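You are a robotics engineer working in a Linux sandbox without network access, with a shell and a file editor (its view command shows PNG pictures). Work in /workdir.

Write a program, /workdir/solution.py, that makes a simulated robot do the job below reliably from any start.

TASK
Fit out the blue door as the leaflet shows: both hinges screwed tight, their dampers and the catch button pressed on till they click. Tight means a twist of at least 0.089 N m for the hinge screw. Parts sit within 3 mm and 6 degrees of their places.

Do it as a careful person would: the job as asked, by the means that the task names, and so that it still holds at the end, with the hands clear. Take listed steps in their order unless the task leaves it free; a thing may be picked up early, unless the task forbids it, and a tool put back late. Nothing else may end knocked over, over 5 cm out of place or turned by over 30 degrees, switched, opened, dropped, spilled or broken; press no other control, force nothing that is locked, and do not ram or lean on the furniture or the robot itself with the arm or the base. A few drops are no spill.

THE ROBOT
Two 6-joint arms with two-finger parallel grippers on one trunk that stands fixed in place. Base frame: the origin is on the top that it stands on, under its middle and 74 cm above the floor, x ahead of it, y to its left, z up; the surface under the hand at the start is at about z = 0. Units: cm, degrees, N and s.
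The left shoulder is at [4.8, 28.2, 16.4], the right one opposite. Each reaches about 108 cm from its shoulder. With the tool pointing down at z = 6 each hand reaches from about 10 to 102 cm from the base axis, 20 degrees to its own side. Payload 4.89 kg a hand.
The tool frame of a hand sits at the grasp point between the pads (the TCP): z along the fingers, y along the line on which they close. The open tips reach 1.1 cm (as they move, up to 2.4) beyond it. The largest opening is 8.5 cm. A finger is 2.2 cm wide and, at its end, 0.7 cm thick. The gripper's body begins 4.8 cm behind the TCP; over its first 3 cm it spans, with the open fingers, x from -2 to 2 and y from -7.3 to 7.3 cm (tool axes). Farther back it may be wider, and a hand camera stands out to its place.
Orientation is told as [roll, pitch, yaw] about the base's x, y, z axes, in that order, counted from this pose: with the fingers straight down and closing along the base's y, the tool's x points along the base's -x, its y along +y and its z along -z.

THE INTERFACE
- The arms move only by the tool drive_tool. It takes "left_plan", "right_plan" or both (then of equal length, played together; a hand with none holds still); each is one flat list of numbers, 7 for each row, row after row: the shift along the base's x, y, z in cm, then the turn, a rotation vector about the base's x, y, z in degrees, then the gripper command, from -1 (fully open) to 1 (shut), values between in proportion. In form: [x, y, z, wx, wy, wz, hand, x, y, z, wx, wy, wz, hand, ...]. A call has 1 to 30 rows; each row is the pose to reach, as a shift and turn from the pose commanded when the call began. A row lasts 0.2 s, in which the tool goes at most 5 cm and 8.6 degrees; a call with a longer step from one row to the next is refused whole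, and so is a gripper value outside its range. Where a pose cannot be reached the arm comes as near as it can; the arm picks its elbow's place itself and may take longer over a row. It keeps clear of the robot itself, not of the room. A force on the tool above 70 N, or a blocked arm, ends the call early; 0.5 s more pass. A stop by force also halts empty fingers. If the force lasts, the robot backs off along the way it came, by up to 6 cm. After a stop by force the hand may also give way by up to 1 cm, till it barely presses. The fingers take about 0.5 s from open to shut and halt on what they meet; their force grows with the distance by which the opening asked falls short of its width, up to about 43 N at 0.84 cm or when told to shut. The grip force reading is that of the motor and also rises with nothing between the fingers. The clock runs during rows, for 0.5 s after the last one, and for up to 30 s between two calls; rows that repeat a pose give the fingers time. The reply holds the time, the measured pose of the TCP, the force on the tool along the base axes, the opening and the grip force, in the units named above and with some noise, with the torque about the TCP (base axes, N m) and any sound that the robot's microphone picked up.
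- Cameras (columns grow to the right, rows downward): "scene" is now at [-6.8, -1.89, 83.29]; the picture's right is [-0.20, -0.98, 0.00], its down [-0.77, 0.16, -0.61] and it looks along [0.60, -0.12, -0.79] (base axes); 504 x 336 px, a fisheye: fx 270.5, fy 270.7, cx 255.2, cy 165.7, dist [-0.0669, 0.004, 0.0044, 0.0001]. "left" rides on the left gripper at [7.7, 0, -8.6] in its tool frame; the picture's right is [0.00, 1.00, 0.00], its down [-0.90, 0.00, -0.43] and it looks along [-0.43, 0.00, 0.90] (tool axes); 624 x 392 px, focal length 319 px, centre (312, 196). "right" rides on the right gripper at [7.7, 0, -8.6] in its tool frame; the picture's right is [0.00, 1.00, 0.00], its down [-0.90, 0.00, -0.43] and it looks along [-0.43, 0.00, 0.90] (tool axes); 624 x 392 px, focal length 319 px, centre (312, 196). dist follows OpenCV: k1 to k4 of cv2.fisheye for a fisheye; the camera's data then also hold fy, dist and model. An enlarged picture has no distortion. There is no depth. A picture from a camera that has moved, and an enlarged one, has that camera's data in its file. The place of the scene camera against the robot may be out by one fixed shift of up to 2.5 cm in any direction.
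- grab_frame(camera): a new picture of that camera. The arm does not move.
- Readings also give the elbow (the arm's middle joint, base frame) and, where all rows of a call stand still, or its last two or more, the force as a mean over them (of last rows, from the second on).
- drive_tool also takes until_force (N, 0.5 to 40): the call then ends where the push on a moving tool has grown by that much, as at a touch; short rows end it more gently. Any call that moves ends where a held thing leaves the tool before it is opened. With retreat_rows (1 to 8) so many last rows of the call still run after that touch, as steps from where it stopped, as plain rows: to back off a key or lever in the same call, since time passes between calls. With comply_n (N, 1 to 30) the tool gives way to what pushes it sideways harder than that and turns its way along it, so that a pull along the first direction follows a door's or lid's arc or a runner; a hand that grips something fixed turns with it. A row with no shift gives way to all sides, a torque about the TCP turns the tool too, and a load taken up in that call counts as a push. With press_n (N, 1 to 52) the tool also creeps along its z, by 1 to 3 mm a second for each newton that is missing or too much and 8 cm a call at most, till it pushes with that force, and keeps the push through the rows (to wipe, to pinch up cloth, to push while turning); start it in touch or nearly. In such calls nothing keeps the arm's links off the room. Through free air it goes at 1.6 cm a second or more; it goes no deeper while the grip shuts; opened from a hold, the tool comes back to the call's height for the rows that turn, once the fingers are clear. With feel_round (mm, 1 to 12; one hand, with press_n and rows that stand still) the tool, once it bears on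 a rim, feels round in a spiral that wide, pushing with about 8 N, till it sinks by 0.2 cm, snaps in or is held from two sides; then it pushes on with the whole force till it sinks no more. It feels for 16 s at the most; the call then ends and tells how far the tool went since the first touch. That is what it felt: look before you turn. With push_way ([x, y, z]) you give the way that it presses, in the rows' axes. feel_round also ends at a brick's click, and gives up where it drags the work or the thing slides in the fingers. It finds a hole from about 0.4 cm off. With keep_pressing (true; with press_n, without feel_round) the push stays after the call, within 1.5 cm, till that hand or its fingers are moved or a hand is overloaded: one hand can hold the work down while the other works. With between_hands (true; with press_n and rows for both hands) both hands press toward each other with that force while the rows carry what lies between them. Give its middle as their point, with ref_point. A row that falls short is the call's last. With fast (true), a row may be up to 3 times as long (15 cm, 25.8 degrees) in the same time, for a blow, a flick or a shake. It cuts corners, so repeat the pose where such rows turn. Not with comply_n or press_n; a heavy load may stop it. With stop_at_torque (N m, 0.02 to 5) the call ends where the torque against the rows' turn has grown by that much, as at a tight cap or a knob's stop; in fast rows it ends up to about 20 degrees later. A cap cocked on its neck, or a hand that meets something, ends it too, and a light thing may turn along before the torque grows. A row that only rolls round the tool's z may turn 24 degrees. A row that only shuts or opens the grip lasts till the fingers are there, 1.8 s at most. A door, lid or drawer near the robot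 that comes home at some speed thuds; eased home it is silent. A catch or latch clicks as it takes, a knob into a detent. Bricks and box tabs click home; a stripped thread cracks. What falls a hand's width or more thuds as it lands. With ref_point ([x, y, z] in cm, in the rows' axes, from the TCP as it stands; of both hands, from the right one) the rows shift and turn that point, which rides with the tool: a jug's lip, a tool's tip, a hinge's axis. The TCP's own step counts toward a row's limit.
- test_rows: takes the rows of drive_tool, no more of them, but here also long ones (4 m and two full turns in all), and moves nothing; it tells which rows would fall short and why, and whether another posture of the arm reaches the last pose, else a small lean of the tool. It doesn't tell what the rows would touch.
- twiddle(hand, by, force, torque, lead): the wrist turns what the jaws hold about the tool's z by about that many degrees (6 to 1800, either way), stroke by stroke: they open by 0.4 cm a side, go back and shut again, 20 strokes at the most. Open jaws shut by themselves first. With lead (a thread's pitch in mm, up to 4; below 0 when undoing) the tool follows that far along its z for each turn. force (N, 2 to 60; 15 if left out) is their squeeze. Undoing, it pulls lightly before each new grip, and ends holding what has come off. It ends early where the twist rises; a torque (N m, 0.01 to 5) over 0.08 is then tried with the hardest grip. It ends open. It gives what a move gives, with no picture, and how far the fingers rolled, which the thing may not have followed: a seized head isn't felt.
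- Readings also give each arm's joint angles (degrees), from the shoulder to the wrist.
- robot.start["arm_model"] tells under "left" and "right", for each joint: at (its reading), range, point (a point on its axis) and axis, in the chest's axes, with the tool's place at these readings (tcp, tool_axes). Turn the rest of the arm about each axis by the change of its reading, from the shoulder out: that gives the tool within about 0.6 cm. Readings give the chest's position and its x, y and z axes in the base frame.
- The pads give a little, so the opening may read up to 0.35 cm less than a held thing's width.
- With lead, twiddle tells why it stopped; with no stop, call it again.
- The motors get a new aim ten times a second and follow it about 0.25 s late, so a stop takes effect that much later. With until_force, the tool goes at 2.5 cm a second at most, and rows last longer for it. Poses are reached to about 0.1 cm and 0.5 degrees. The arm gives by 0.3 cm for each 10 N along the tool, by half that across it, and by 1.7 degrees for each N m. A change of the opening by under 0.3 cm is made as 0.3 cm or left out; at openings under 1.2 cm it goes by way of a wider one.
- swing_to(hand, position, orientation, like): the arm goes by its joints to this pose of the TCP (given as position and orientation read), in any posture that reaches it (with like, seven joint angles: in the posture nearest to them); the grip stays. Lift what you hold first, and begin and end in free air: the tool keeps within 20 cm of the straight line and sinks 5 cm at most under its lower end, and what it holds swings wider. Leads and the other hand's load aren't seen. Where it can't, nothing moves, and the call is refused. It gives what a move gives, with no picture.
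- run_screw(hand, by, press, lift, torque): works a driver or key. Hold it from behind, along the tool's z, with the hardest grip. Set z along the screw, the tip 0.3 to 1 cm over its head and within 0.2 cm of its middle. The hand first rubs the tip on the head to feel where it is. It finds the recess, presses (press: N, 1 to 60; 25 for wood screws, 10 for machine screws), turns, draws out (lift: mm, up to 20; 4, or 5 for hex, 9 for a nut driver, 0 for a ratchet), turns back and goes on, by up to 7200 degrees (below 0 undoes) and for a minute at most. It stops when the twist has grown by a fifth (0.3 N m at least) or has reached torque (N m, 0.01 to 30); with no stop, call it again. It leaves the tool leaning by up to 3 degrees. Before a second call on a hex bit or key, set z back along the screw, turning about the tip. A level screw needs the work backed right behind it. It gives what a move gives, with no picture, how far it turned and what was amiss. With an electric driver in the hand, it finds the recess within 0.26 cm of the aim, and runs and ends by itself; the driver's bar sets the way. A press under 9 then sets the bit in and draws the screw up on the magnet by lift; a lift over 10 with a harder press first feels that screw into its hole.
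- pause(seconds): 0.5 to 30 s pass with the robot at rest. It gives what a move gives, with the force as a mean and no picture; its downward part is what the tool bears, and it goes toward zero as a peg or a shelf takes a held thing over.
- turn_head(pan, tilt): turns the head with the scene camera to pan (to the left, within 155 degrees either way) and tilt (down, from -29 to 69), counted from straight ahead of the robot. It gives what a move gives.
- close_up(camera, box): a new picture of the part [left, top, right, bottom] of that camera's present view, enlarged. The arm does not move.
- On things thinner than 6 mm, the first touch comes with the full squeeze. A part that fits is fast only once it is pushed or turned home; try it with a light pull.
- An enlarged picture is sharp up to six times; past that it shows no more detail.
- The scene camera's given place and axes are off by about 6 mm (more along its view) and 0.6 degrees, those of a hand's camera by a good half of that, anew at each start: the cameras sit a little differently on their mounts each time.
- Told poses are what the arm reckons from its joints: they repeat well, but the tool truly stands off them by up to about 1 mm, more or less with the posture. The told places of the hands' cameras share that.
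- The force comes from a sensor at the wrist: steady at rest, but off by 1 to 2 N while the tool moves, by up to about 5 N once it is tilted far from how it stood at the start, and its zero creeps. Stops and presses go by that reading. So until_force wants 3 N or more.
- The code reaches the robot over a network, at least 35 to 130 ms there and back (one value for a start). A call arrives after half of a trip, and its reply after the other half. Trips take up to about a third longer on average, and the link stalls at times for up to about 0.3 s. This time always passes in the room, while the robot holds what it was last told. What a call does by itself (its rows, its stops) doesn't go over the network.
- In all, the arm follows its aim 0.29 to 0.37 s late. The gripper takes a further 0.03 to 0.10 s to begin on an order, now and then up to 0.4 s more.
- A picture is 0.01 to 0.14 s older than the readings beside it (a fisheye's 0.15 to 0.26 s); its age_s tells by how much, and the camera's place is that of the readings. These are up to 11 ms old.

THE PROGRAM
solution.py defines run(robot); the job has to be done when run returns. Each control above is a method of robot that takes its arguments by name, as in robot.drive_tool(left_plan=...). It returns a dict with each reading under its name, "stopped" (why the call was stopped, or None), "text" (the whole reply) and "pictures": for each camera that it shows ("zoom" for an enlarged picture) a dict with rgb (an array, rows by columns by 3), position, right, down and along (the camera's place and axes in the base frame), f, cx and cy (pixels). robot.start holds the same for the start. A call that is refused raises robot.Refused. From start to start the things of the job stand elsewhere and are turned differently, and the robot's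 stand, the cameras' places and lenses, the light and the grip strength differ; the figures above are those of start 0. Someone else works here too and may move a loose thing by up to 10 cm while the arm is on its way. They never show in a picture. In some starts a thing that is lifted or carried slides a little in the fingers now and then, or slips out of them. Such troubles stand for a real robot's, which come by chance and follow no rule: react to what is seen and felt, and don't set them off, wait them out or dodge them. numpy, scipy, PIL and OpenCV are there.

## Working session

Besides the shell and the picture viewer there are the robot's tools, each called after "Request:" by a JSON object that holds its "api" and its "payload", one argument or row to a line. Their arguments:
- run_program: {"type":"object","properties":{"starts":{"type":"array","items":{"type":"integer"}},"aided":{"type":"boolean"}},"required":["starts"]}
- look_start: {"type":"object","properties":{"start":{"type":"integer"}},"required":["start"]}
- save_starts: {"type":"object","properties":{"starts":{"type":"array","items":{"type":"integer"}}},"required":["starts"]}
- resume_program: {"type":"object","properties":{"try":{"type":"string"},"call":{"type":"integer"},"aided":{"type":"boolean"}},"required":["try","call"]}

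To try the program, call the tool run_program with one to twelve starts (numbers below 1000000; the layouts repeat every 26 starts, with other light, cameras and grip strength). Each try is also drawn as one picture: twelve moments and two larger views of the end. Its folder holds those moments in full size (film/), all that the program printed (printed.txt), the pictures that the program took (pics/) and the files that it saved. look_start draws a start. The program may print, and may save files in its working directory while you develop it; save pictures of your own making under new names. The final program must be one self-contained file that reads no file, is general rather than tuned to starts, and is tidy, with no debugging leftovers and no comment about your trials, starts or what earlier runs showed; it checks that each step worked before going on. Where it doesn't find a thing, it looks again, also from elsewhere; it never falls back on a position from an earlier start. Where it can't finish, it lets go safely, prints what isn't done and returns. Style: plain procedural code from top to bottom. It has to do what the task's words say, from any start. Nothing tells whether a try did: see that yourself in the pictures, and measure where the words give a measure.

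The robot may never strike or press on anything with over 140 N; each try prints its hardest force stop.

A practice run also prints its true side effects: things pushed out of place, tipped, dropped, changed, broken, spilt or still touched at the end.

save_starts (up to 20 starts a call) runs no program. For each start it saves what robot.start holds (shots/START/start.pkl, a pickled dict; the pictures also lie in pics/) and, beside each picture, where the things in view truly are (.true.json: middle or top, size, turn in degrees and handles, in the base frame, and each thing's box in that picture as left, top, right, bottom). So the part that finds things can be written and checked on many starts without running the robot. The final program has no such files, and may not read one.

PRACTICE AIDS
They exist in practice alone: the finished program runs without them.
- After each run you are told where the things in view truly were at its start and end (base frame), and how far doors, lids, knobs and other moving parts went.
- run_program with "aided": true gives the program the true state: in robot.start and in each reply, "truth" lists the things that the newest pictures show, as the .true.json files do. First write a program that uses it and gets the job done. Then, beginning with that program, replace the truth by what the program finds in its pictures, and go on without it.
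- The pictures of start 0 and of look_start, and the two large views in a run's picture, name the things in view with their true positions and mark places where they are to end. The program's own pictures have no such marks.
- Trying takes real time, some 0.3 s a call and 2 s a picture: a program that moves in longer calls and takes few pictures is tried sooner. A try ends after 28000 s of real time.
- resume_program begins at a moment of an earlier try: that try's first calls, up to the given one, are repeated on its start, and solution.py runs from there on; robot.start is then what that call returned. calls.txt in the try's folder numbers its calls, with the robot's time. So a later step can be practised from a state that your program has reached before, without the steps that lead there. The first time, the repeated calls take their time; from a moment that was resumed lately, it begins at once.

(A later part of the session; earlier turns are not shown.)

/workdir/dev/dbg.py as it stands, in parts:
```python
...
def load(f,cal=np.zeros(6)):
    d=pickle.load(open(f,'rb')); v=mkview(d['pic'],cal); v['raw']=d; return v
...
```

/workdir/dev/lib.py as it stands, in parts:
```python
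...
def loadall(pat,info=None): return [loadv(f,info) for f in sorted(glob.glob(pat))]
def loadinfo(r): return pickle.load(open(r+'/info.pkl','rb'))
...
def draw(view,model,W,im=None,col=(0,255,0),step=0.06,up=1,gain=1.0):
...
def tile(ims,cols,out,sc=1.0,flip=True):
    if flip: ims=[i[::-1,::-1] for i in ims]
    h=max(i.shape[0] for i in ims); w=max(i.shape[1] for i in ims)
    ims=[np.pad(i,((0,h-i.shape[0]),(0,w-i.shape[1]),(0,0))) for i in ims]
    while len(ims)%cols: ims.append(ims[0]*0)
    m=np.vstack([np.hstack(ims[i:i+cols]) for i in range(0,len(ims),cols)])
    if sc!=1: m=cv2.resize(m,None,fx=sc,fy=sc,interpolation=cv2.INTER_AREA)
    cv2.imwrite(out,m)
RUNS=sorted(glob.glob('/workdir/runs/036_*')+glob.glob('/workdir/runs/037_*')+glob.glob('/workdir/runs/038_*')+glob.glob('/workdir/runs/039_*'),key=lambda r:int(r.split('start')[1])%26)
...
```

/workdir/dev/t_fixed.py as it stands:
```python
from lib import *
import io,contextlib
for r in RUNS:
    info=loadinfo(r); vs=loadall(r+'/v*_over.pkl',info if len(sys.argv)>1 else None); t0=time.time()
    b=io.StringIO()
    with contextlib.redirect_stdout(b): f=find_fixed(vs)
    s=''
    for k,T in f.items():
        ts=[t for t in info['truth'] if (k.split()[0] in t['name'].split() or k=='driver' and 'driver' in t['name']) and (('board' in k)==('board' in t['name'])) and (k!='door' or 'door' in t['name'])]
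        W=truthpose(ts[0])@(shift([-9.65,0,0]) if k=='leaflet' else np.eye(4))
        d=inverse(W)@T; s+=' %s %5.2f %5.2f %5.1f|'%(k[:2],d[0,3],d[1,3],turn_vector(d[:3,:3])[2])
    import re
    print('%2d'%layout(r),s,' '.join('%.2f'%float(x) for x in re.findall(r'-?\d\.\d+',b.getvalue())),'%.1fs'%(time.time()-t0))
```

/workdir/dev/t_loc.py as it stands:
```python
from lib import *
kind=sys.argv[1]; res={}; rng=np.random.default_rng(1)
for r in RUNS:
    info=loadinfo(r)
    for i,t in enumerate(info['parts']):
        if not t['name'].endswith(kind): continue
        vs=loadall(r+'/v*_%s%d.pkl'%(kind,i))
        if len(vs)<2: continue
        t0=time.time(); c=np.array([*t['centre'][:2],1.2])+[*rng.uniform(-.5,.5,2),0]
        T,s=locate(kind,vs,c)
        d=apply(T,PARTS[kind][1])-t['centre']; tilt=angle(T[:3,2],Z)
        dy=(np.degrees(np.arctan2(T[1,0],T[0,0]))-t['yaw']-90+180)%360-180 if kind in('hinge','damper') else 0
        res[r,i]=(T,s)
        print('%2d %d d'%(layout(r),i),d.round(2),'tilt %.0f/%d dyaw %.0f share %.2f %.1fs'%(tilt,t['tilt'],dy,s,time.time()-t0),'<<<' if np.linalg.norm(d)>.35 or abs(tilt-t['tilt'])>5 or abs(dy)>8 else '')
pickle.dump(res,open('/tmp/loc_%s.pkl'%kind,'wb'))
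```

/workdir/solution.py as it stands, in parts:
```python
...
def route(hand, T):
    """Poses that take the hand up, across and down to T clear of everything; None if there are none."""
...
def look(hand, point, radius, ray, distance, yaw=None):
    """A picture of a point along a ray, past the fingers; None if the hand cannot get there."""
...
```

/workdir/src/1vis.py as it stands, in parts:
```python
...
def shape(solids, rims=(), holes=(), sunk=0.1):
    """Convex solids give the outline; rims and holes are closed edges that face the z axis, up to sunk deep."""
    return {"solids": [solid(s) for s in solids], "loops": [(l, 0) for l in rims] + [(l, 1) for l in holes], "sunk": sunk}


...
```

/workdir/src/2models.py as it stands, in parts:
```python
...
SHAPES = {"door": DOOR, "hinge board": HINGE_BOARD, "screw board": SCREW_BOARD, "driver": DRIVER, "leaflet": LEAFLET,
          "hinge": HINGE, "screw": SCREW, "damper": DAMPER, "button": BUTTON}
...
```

```bash
cd /workdir/dev; (OMP_NUM_THREADS=1 python3 t_loc.py damper > /tmp/d.txt &  OMP_NUM_THREADS=1 python3 t_loc.py button > /tmp/b.txt; wait); head -5 /tmp/d.txt; grep '<<' /tmp/d.txt; head -5 /tmp/b.txt; grep '<<' /tmp/b.txt; for k in s h d b; do awk '{for(i=1;i<=NF;i++) if($i=="share") print $(i+1)}' /tmp/$k.txt | sort -n | head -6 | tr '\n' ' '; echo; done
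cat > t_ov.py <<'E'
from lib import *
kind=sys.argv[1]; res=pickle.load(open('/tmp/loc_%s.pkl'%kind,'rb')); ims=[]
for a in sys.argv[2:]:
    l,i=map(int,a.split('/')); r=RUNS[l]
    for v in loadall(r+'/v*_%s%d.pkl'%(kind,i)): ims.append(draw(v,SHAPES[kind],res[r,i][0],step=.03,gain=1.3)[:,140:484])
tile(ims,6,'/tmp/o.png',.8)
E
OMP_NUM_THREADS=1 python3 t_ov.py screw 16/5 17/6 21/2 21/7 12/5 6/5
```

```text
 0 5 d [ 0.   -0.05  0.01] tilt 25/26 dyaw -0 share 0.58 1.5s 
 0 6 d [ 0.01 -0.04  0.02] tilt 0/0 dyaw 0 share 0.73 1.4s 
 1 6 d [0.09 0.01 0.01] tilt 1/0 dyaw 0 share 0.74 1.4s 
 1 7 d [ 0.08  0.01 -0.04] tilt 1/0 dyaw 0 share 0.76 1.3s 
 2 3 d [-0.04 -0.02 -0.  ] tilt 90/90 dyaw -166 share 0.75 1.4s <<<
 2 3 d [-0.04 -0.02 -0.  ] tilt 90/90 dyaw -166 share 0.75 1.4s <<<
 0 7 d [ 0.01  0.01 -0.01] tilt 0/0 dyaw 0 share 0.74 0.5s 
 1 8 d [ 0.05 -0.05 -0.02] tilt 0/0 dyaw 0 share 0.75 0.5s 
 2 8 d [-0.06 -0.05 -0.  ] tilt 0/0 dyaw 0 share 0.74 0.5s 
 3 8 d [0.03 0.   0.  ] tilt 0/0 dyaw 0 share 0.62 0.5s 
 4 8 d [0.01 0.02 0.01] tilt 0/0 dyaw 0 share 0.78 0.5s 
 6 8 d [-0.09  1.41  1.94] tilt 67/90 dyaw 0 share 0.15 0.5s <<<
0.06 0.35 0.35 0.36 0.36 0.37 
0.57 0.57 0.60 0.60 0.61 0.61 
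0.47 0.54 0.56 0.58 0.58 0.59 
0.15 0.47 0.52 0.59 0.59 0.62 
```

View /tmp/o.png

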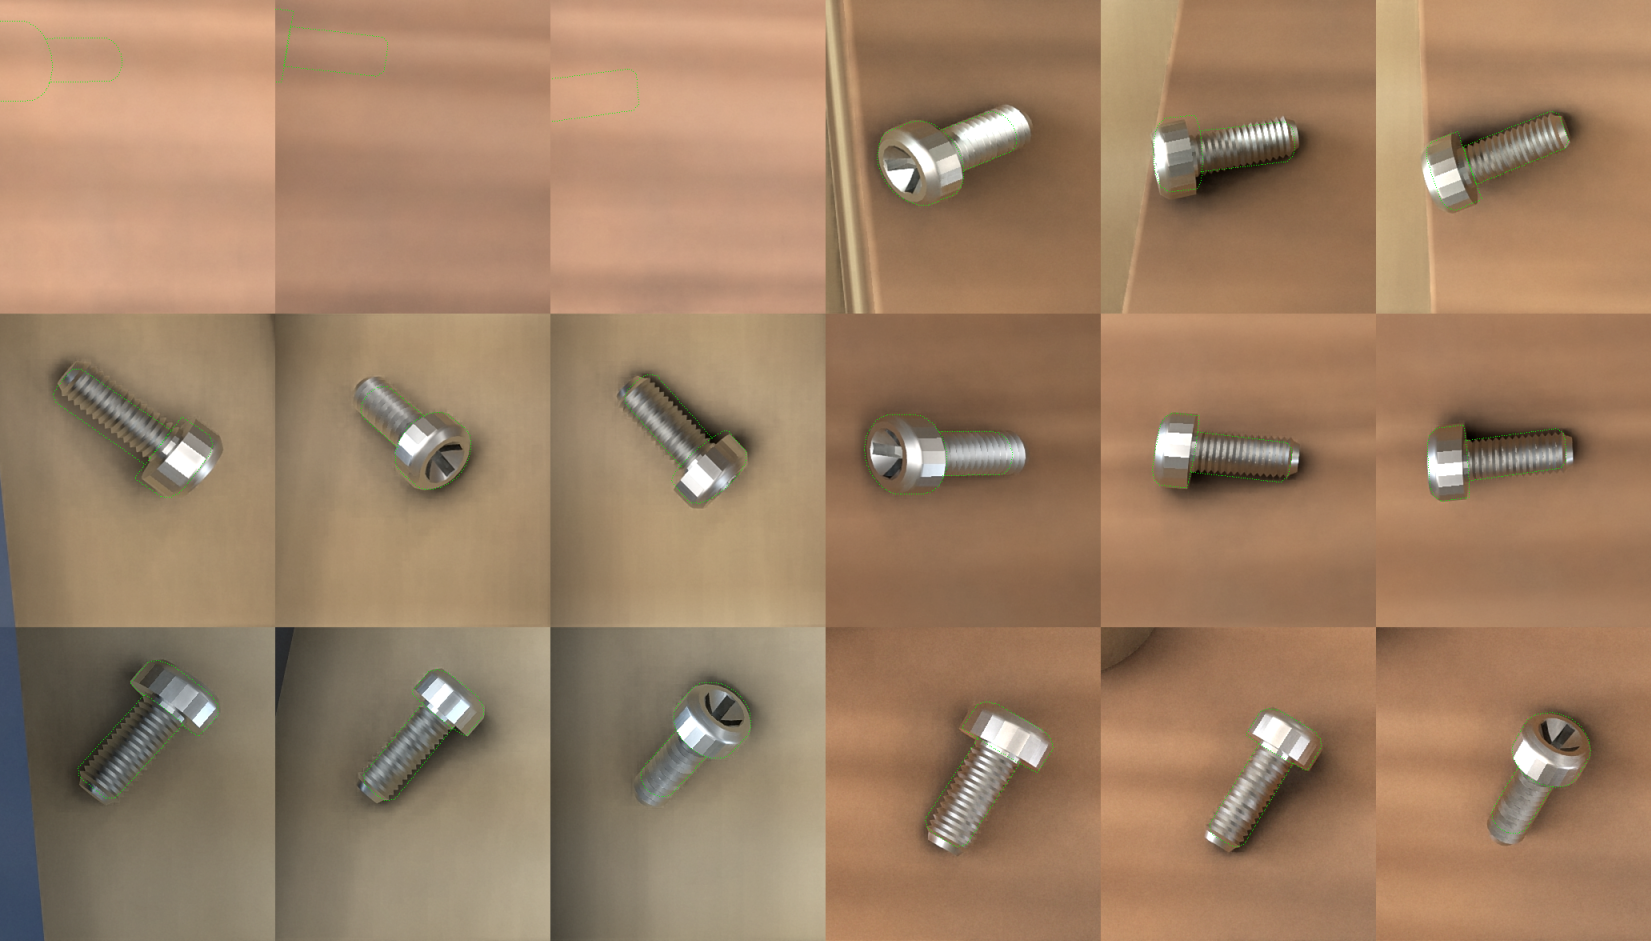

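```bash
cd /workdir/dev; python3 - <<'E'
from lib import *
for l,i in ((16,5),(6,8)):
    info=loadinfo(RUNS[l]); print(RUNS[l],info['parts'][i]); print([t['centre'] for t in info['parts'] if 'screw' in t['name']])
E
OMP_NUM_THREADS=1 python3 t_ov.py button 6/8; cp /tmp/o.png /tmp/o1.png; python3 - <<'E'
import cv2,numpy as np
a=cv2.imread('/tmp/o1.png'); b=cv2.imread('/workdir/runs/037_start58/film.png')[600:]
w=max(a.shape[1],b.shape[1])
cv2.imwrite('/tmp/o.png',np.vstack([np.pad(x,((0,0),(0,w-x.shape[1]),(0,0))) for x in (a,b)]))
E
```

```text
/workdir/runs/038_start68 {'name': 'hinge screw', 'centre': [36.4, -25.9, 1.2], 'yaw': 66.0, 'tilt': 79}
[[45.0, -26.6, 0.8], [36.4, -25.9, 1.2], [26.8, -28.5, 1.2], [30.9, -39.9, 1.2]]
/workdir/runs/037_start58 {'name': 'catch button', 'centre': [43.6, -23.6, 1.0], 'yaw': -177.0, 'tilt': 90}
[[28.8, -23.4, 0.9], [36.2, -33.0, 1.2], [42.2, -35.9, 1.2], [41.9, -44.6, 1.2]]
```

View /tmp/o.png

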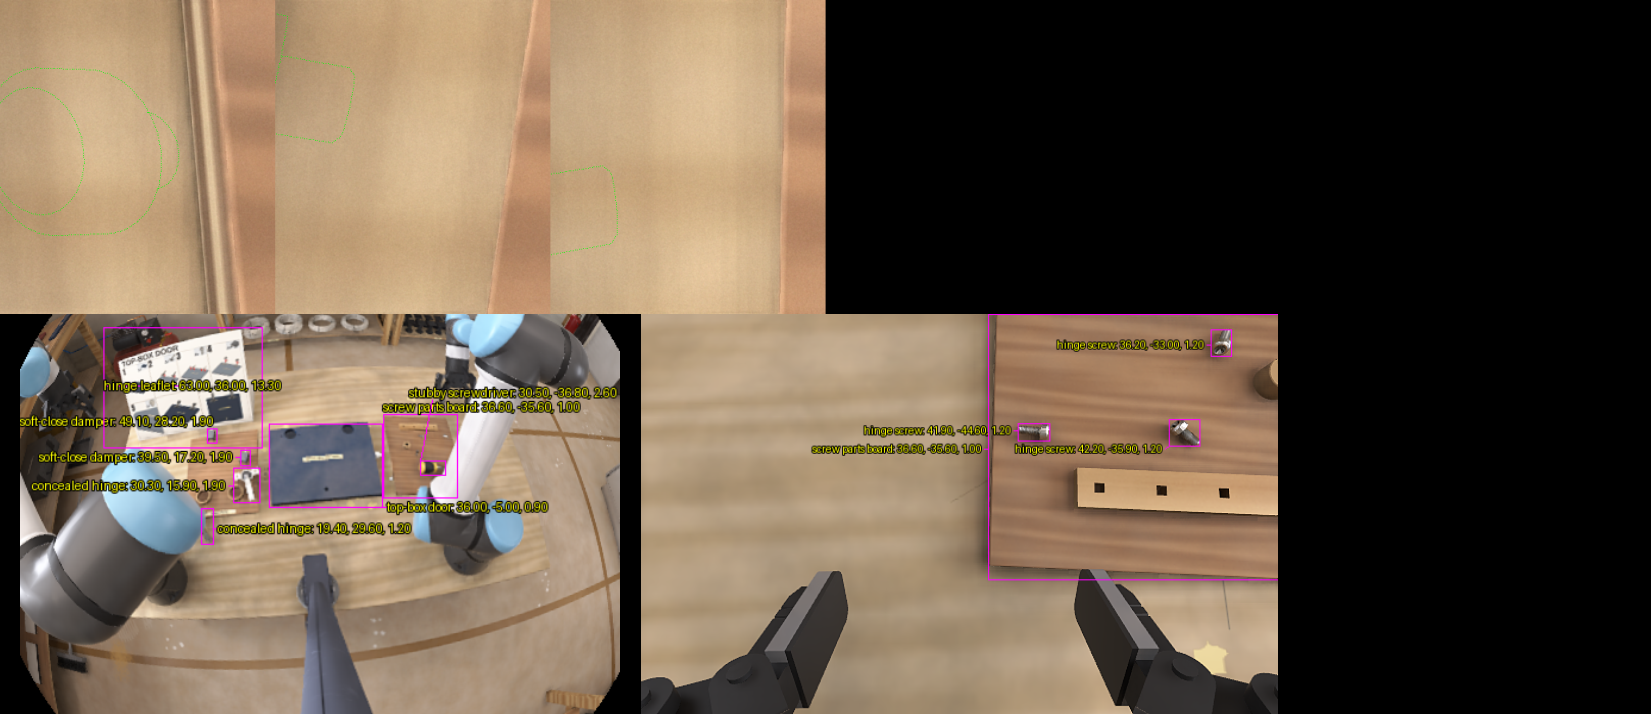

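```bash
cd /workdir
wc -l dev/e*.py | tr '\n' ' '; for n in 013 014 015 016 017 018 019 020 021 022 023 024; do echo -n "$n: "; tail -1 runs/${n}_start1/calls.txt; done; awk '/^def run/,0' runs/016_start1/solution.py | head -70
```

```text
   25 dev/e1.py    20 dev/e10.py    33 dev/e11.py    18 dev/e12.py    19 dev/e13.py    16 dev/e14.py    13 dev/e15.py    24 dev/e16.py    13 dev/e17.py    27 dev/e2.py    30 dev/e3.py    45 dev/e4.py    31 dev/e5.py    27 dev/e6.py    36 dev/e7.py    22 dev/e8.py    19 dev/e9.py   418 total 013: 98 177.2 s drive_tool
014: 127 213.5 s drive_tool
015: 98 177.2 s drive_tool
016: 99 179.3 s drive_tool
017: 127 219.2 s close_up
018: 140 305.0 s close_up
019: 151 442.1 s close_up
020: 197 379.0 s grab_frame
021: 252 440.8 s grab_frame
022: 269 487.0 s drive_tool
023: 189 403.0 s grab_frame
024: 328 589.7 s grab_frame
def run(robot):
    D=begin1(robot)['right']; h='right'; tag('screw')
    S=shift([45,-32.8,2.15])
    S,sh=locate(h,SCREW,S,1.2,[(0,-20),(80,-25),(-80,-25)],(.3,.3,.3,4,4,.01),[.3,.2,.12,.08,.05]); print(S,sh)
    set_fingers(h,2.0)
    G=pose(facing(0),S[:3,3]+[0,0,0.08+tip_length(.88)])
    print(go(h,shift([0,0,3])@G),move(h,G,exact=True)); say(h)
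    set_fingers(h,0); say(h)
    held=inverse(tool(h))@S
    move(h,shift([0,0,3])@G); tag('held'); v=snap_at(h,apply(tool(h)@held,[0,0,-.4]),1.5)
    S2,sh=fit(SCREW,tool(h)@held,[v],(.05,.05,.05,2,2,.01),[.2,.12,.08,.05]); print(inverse(tool(h)@held)@S2,sh)
    held=inverse(tool(h))@S2; print(held)
    hole=D@shift(CUPS[1]+FLANGE_HOLES[1])
    A=pose(facing(90),hole[:3,3]); A[:3,3]-=A[:3,:3]@held[:3,3]
    print(go(h,shift([0,0,1.7])@A,exact=True)); snap_at(h,hole[:3,3],1.5)
    for z in (1.5,1.3,1.2,1.1,1.0,.9,.8,.7):
        r=play(h,[shift([0,0,z])@A]*3,until_force=6); say(h,z,(inverse(hole)@tool(h)@held)[:3,3])
        if r['stopped']: break
    snap_at(h,hole[:3,3],1.5)
```

```bash
cd /workdir; cat dev/e8.py dev/e9.py dev/e10.py dev/e11.py dev/e12.py | cut -c1-260; cat runs/024_start1/printed.txt | cut -c1-200 | head -50
```

```text
def run(robot):
    begin0(robot); state['robot']=robot
    h='right'
    def step(d,n=2,**o):
        A=tool(h)
        call('drive_tool',right_plan=[*map(float,d),-1.0]*n,**o)
        B=tool(h); 
        return B
    C=tool(h); print(list(robot.start.keys()))
    def seq(name,ds,n=2,**o):
        nonlocal C
        print(name)
        for d in ds:
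            B=step(d,n,**o); C=pose(turn(d[3:])@C[:3,:3],C[:3,3]+d[:3])
            print('  ',d,'err',(B[:3,3]-C[:3,3]).round(2),turn_vector(B[:3,:3]@C[:3,:3].T).round(1),state['reply']['clock'])
    seq('zero',[[0]*6]*4)
    seq('z',[[0,0,-.2,0,0,0]]*6)
    seq('x',[[.05,0,0,0,0,0]]*5+[[-.05,0,0,0,0,0]]*3)
    seq('long z',[[0,0,-.2,0,0,0]]*4,8)
    seq('until',[[0,0,-.2,0,0,0]]*4,2,until_force=8)
    seq('zero',[[0]*6]*3)
    print(state['reply']['text'])
def run(robot):
    D=begin1(robot)['right']; h='right'; tag('screw')
    S=shift([45,-32.8,2.15])
    S,sh=locate(h,SCREW,S,1.2,[(0,-20),(80,-25),(-80,-25)],(.3,.3,.3,4,4,.01),[.3,.2,.12,.08,.05]); print(S,sh)
    set_fingers(h,2.0)
    G=pose(facing(0),S[:3,3]+[0,0,0.08+tip_length(.88)])
    print(go(h,shift([0,0,3])@G),move(h,G,exact=True)); say(h)
    set_fingers(h,0); say(h)
    held=inverse(tool(h))@S
    move(h,shift([0,0,3])@G); tag('held'); v=snap_at(h,apply(tool(h)@held,[0,0,-.4]),1.5)
    S2,sh=fit(SCREW,tool(h)@held,[v],(.05,.05,.05,2,2,.01),[.2,.12,.08,.05]); print(inverse(tool(h)@held)@S2,sh)
    held=inverse(tool(h))@S2; print(held)
    hole=D@shift(CUPS[1]+FLANGE_HOLES[1])
    A=pose(facing(90),hole[:3,3]); A[:3,3]-=A[:3,:3]@held[:3,3]
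    print(go(h,shift([0,0,1.7])@A,exact=True)); snap_at(h,hole[:3,3],1.5)
    for z in (1.5,1.3,1.2,1.1,1.0,.9,.8,.7):
        r=play(h,[shift([0,0,z])@A]*3,until_force=6); say(h,z,(inverse(hole)@tool(h)@held)[:3,3])
        if r['stopped']: break
    snap_at(h,hole[:3,3],1.5)
def run(robot):
    D=begin1(robot)['right']; h='right'; tag('tw')
    hole=D@shift(CUPS[1]+FLANGE_HOLES[1])
    p=tool(h)[:3,3]; p[2]=4.48
    def yaw(full=False):
        r=call('grab_frame',camera=h)
        t=min([t for t in r['truth'] if 'screw' in t['name']],key=lambda t:np.linalg.norm(np.array(t['centre'])-hole[:3,3]))
        return t['yaw']-[t for t in r['truth'] if 'door' in t['name']][0]['yaw']-90
    def tq(n):
        out=[]
        for _ in range(n): call('pause',seconds=0.5); out.append(reading(h,'torque')[2])
        return np.array(out)
    set_fingers(h,1.4); move(h,pose(facing(130),p)); print('zero',tq(12).mean())
    for stepdeg in (8,8,2,2,20,20,4,4):
        set_fingers(h,0)
        play(h,[pose(facing(a),p) for a in np.arange(130-stepdeg,55,-stepdeg)][:30]); t=reading(h,'torque')[2]
        set_fingers(h,1.4); y=yaw(); move(h,pose(facing(130),p)); print(stepdeg,t,y)
    move(h,pose(facing(80),p)); z=tq(10).mean(); set_fingers(h,0); print('zero',z,tq(10).mean())
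    for k in range(1,16):
        r=play(h,[pose(facing(80+.7*k),p)]*1); t0=reading(h,'torque')[2]; t=tq(5); print('%.1f'%(80+.7*k),reading(h,'orientation')[2],t0,t.mean().round(3),yaw())
def upright(axis):
    c=np.cross(Z,axis); return turn(c/max(np.linalg.norm(c),1e-9)*angle(Z,axis))
def run(robot):
    D=begin1(robot)['right']; h='right'; tag('screw')
    P=np.array([42.7,-40.3,1.25]); views=[]
    for yaw,pitch in [(0,13),(80,-20),(-80,-20)]:
        go(h,viewpoint(h,P,facing(yaw,pitch),19,12),safe=9); views.append(snap_at(h,P,1.3))
    fits=[fit(SCREW,pose(upright(turn(a*Z)@turn(79*Y)@Z),P)@shift([0,0,.38]),views,(.2,.2,.1,15,15,.01),[.3,.2,.12,.08,.05]) for a in range(0,360,30)]
    S,sh=max(fits,key=lambda f:f[1]); print(S,np.round([f[1] for f in fits],2))
    axis=S[:3,2]; az=np.degrees(np.arctan2(axis[1],axis[0])); print(az,angle(axis,Z))
    th=55; R=facing(az,th)
    c=apply(S,[0,0,.16]); up=c[2]-0.9-0.1
    tipz=tip_length(.88)
    G=pose(R,c-up*Z-R@[-1.1,0,tipz])
    print(call('test_rows',right_plan=rows(tool(h),[shift([0,0,10])@G,G],2))['text'][:300])
    set_fingers(h,1.8)
    print(go(h,shift([0,0,2])@G,safe=14),move(h,G,exact=True)); say(h); tag('held'); snap_at(h,c,1.6)
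    set_fingers(h,0); say(h)
    held=inverse(tool(h))@S; print(held)
    move(h,shift([0,0,3])@G); v=snap_at(h,apply(tool(h)@held,[0,0,-.4]),1.5)
    S2,sh=fit(SCREW,tool(h)@held,[v],(.05,.05,.05,4,4,.01),[.2,.12,.08,.05]); print(inverse(tool(h)@held)@S2,sh)
    held=inverse(tool(h))@S2
    hole=D@shift(CUPS[1]+FLANGE_HOLES[1])
    def at(yaw,z):
        R=facing(yaw); a=R@held[:3,2]; R=upright(a).T@R
        return pose(R,hole[:3,3]+z*Z-R@held[:3,3])
    print(go(h,at(60,1.9),exact=True)); v=snap_at(h,hole[:3,3]+.9*Z,1.5)
    S2,sh=fit(SCREW,tool(h)@held,[v],(.05,.05,.05,4,4,.01),[.2,.12,.08,.05]); print(inverse(tool(h)@held)@S2,sh)
    for z in (1.5,1.3,1.2,1.1):
        r=play(h,[at(60,z)]*3,until_force=6); say(h,z,(inverse(hole)@tool(h)@held)[:3,3])
        if r['stopped']: break
    snap_at(h,hole[:3,3]+.7*Z,1.5)
    print('held',held.tolist())
def run(robot):
    D=begin1(robot)['right']; h='right'; tag('screw')
    hole=D@shift(CUPS[1]+FLANGE_HOLES[1])
    def tr1():
        r=call('grab_frame',camera=h)
        t=min([t for t in r['truth'] if 'screw' in t['name']],key=lambda t:np.linalg.norm(np.array(t['centre'])-hole[:3,3]))
        return t['centre'],t['yaw'],t['tilt'],[t['centre'] for t in r['truth'] if 'door' in t['name']]
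    print(tr1()); set_fingers(h,1.6); print(tr1()); snap_at(h,hole[:3,3]+.7*Z,1.5)
    move(h,shift([0,0,3])@tool(h)); print(tr1())
    S,sh=locate(h,SCREW,hole@shift([0,0,1.256]),1.5,[(0,-20),(80,-25),(-100,-25)],(.1,.1,.1,4,4,.01),[.2,.12,.08,.05],(0,0,-.3)); print(inverse(hole)@S,sh)
    p=S[:3,3]+[0,0,0.06+tip_length(.88)]
    set_fingers(h,1.4); go(h,pose(facing(140),p+2*Z)); move(h,pose(facing(140),p),exact=True)
    for k in range(4):
        set_fingers(h,0); say(h,'grip')
        play(h,[pose(facing(140-20*i),p-0.05*i/5*Z) for i in range(1,6)]); say(h,tr1()); p=p-0.05*Z
        set_fingers(h,1.4)
        play(h,[pose(facing(40+20*i),p) for i in range(1,6)])
    snap_at(h,hole[:3,3]+.7*Z,1.5)
zero 0.008333333333333333
8 0.07 55.0
8 0.03 55.0
2 0.15 55.0
2 0.11 54.0
20 0.12 54.0
20 0.12 54.0
4 0.06 54.0
4 0.01 54.0
zero 0.001 0.001
80.7 80.6 -0.05 -0.014 54.0
81.4 81.3 -0.06 -0.008 54.0
82.1 82.1 -0.05 -0.002 54.0
82.8 82.8 -0.08 -0.004 55.0
83.5 83.3 -0.04 -0.004 55.0
84.2 84.3 -0.08 -0.01 55.0
84.9 84.8 -0.06 -0.014 56.0
85.6 85.5 -0.08 -0.018 56.0
86.3 86.2 -0.09 -0.012 57.0
87.0 87.0 -0.07 -0.008 57.0
87.7 87.5 -0.03 -0.018 58.0
88.4 88.5 -0.02 -0.012 59.0
89.1 89.0 -0.04 -0.016 59.0
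89.8 89.7 -0.02 -0.014 60.0
90.5 90.5 -0.05 -0.018 61.0
```

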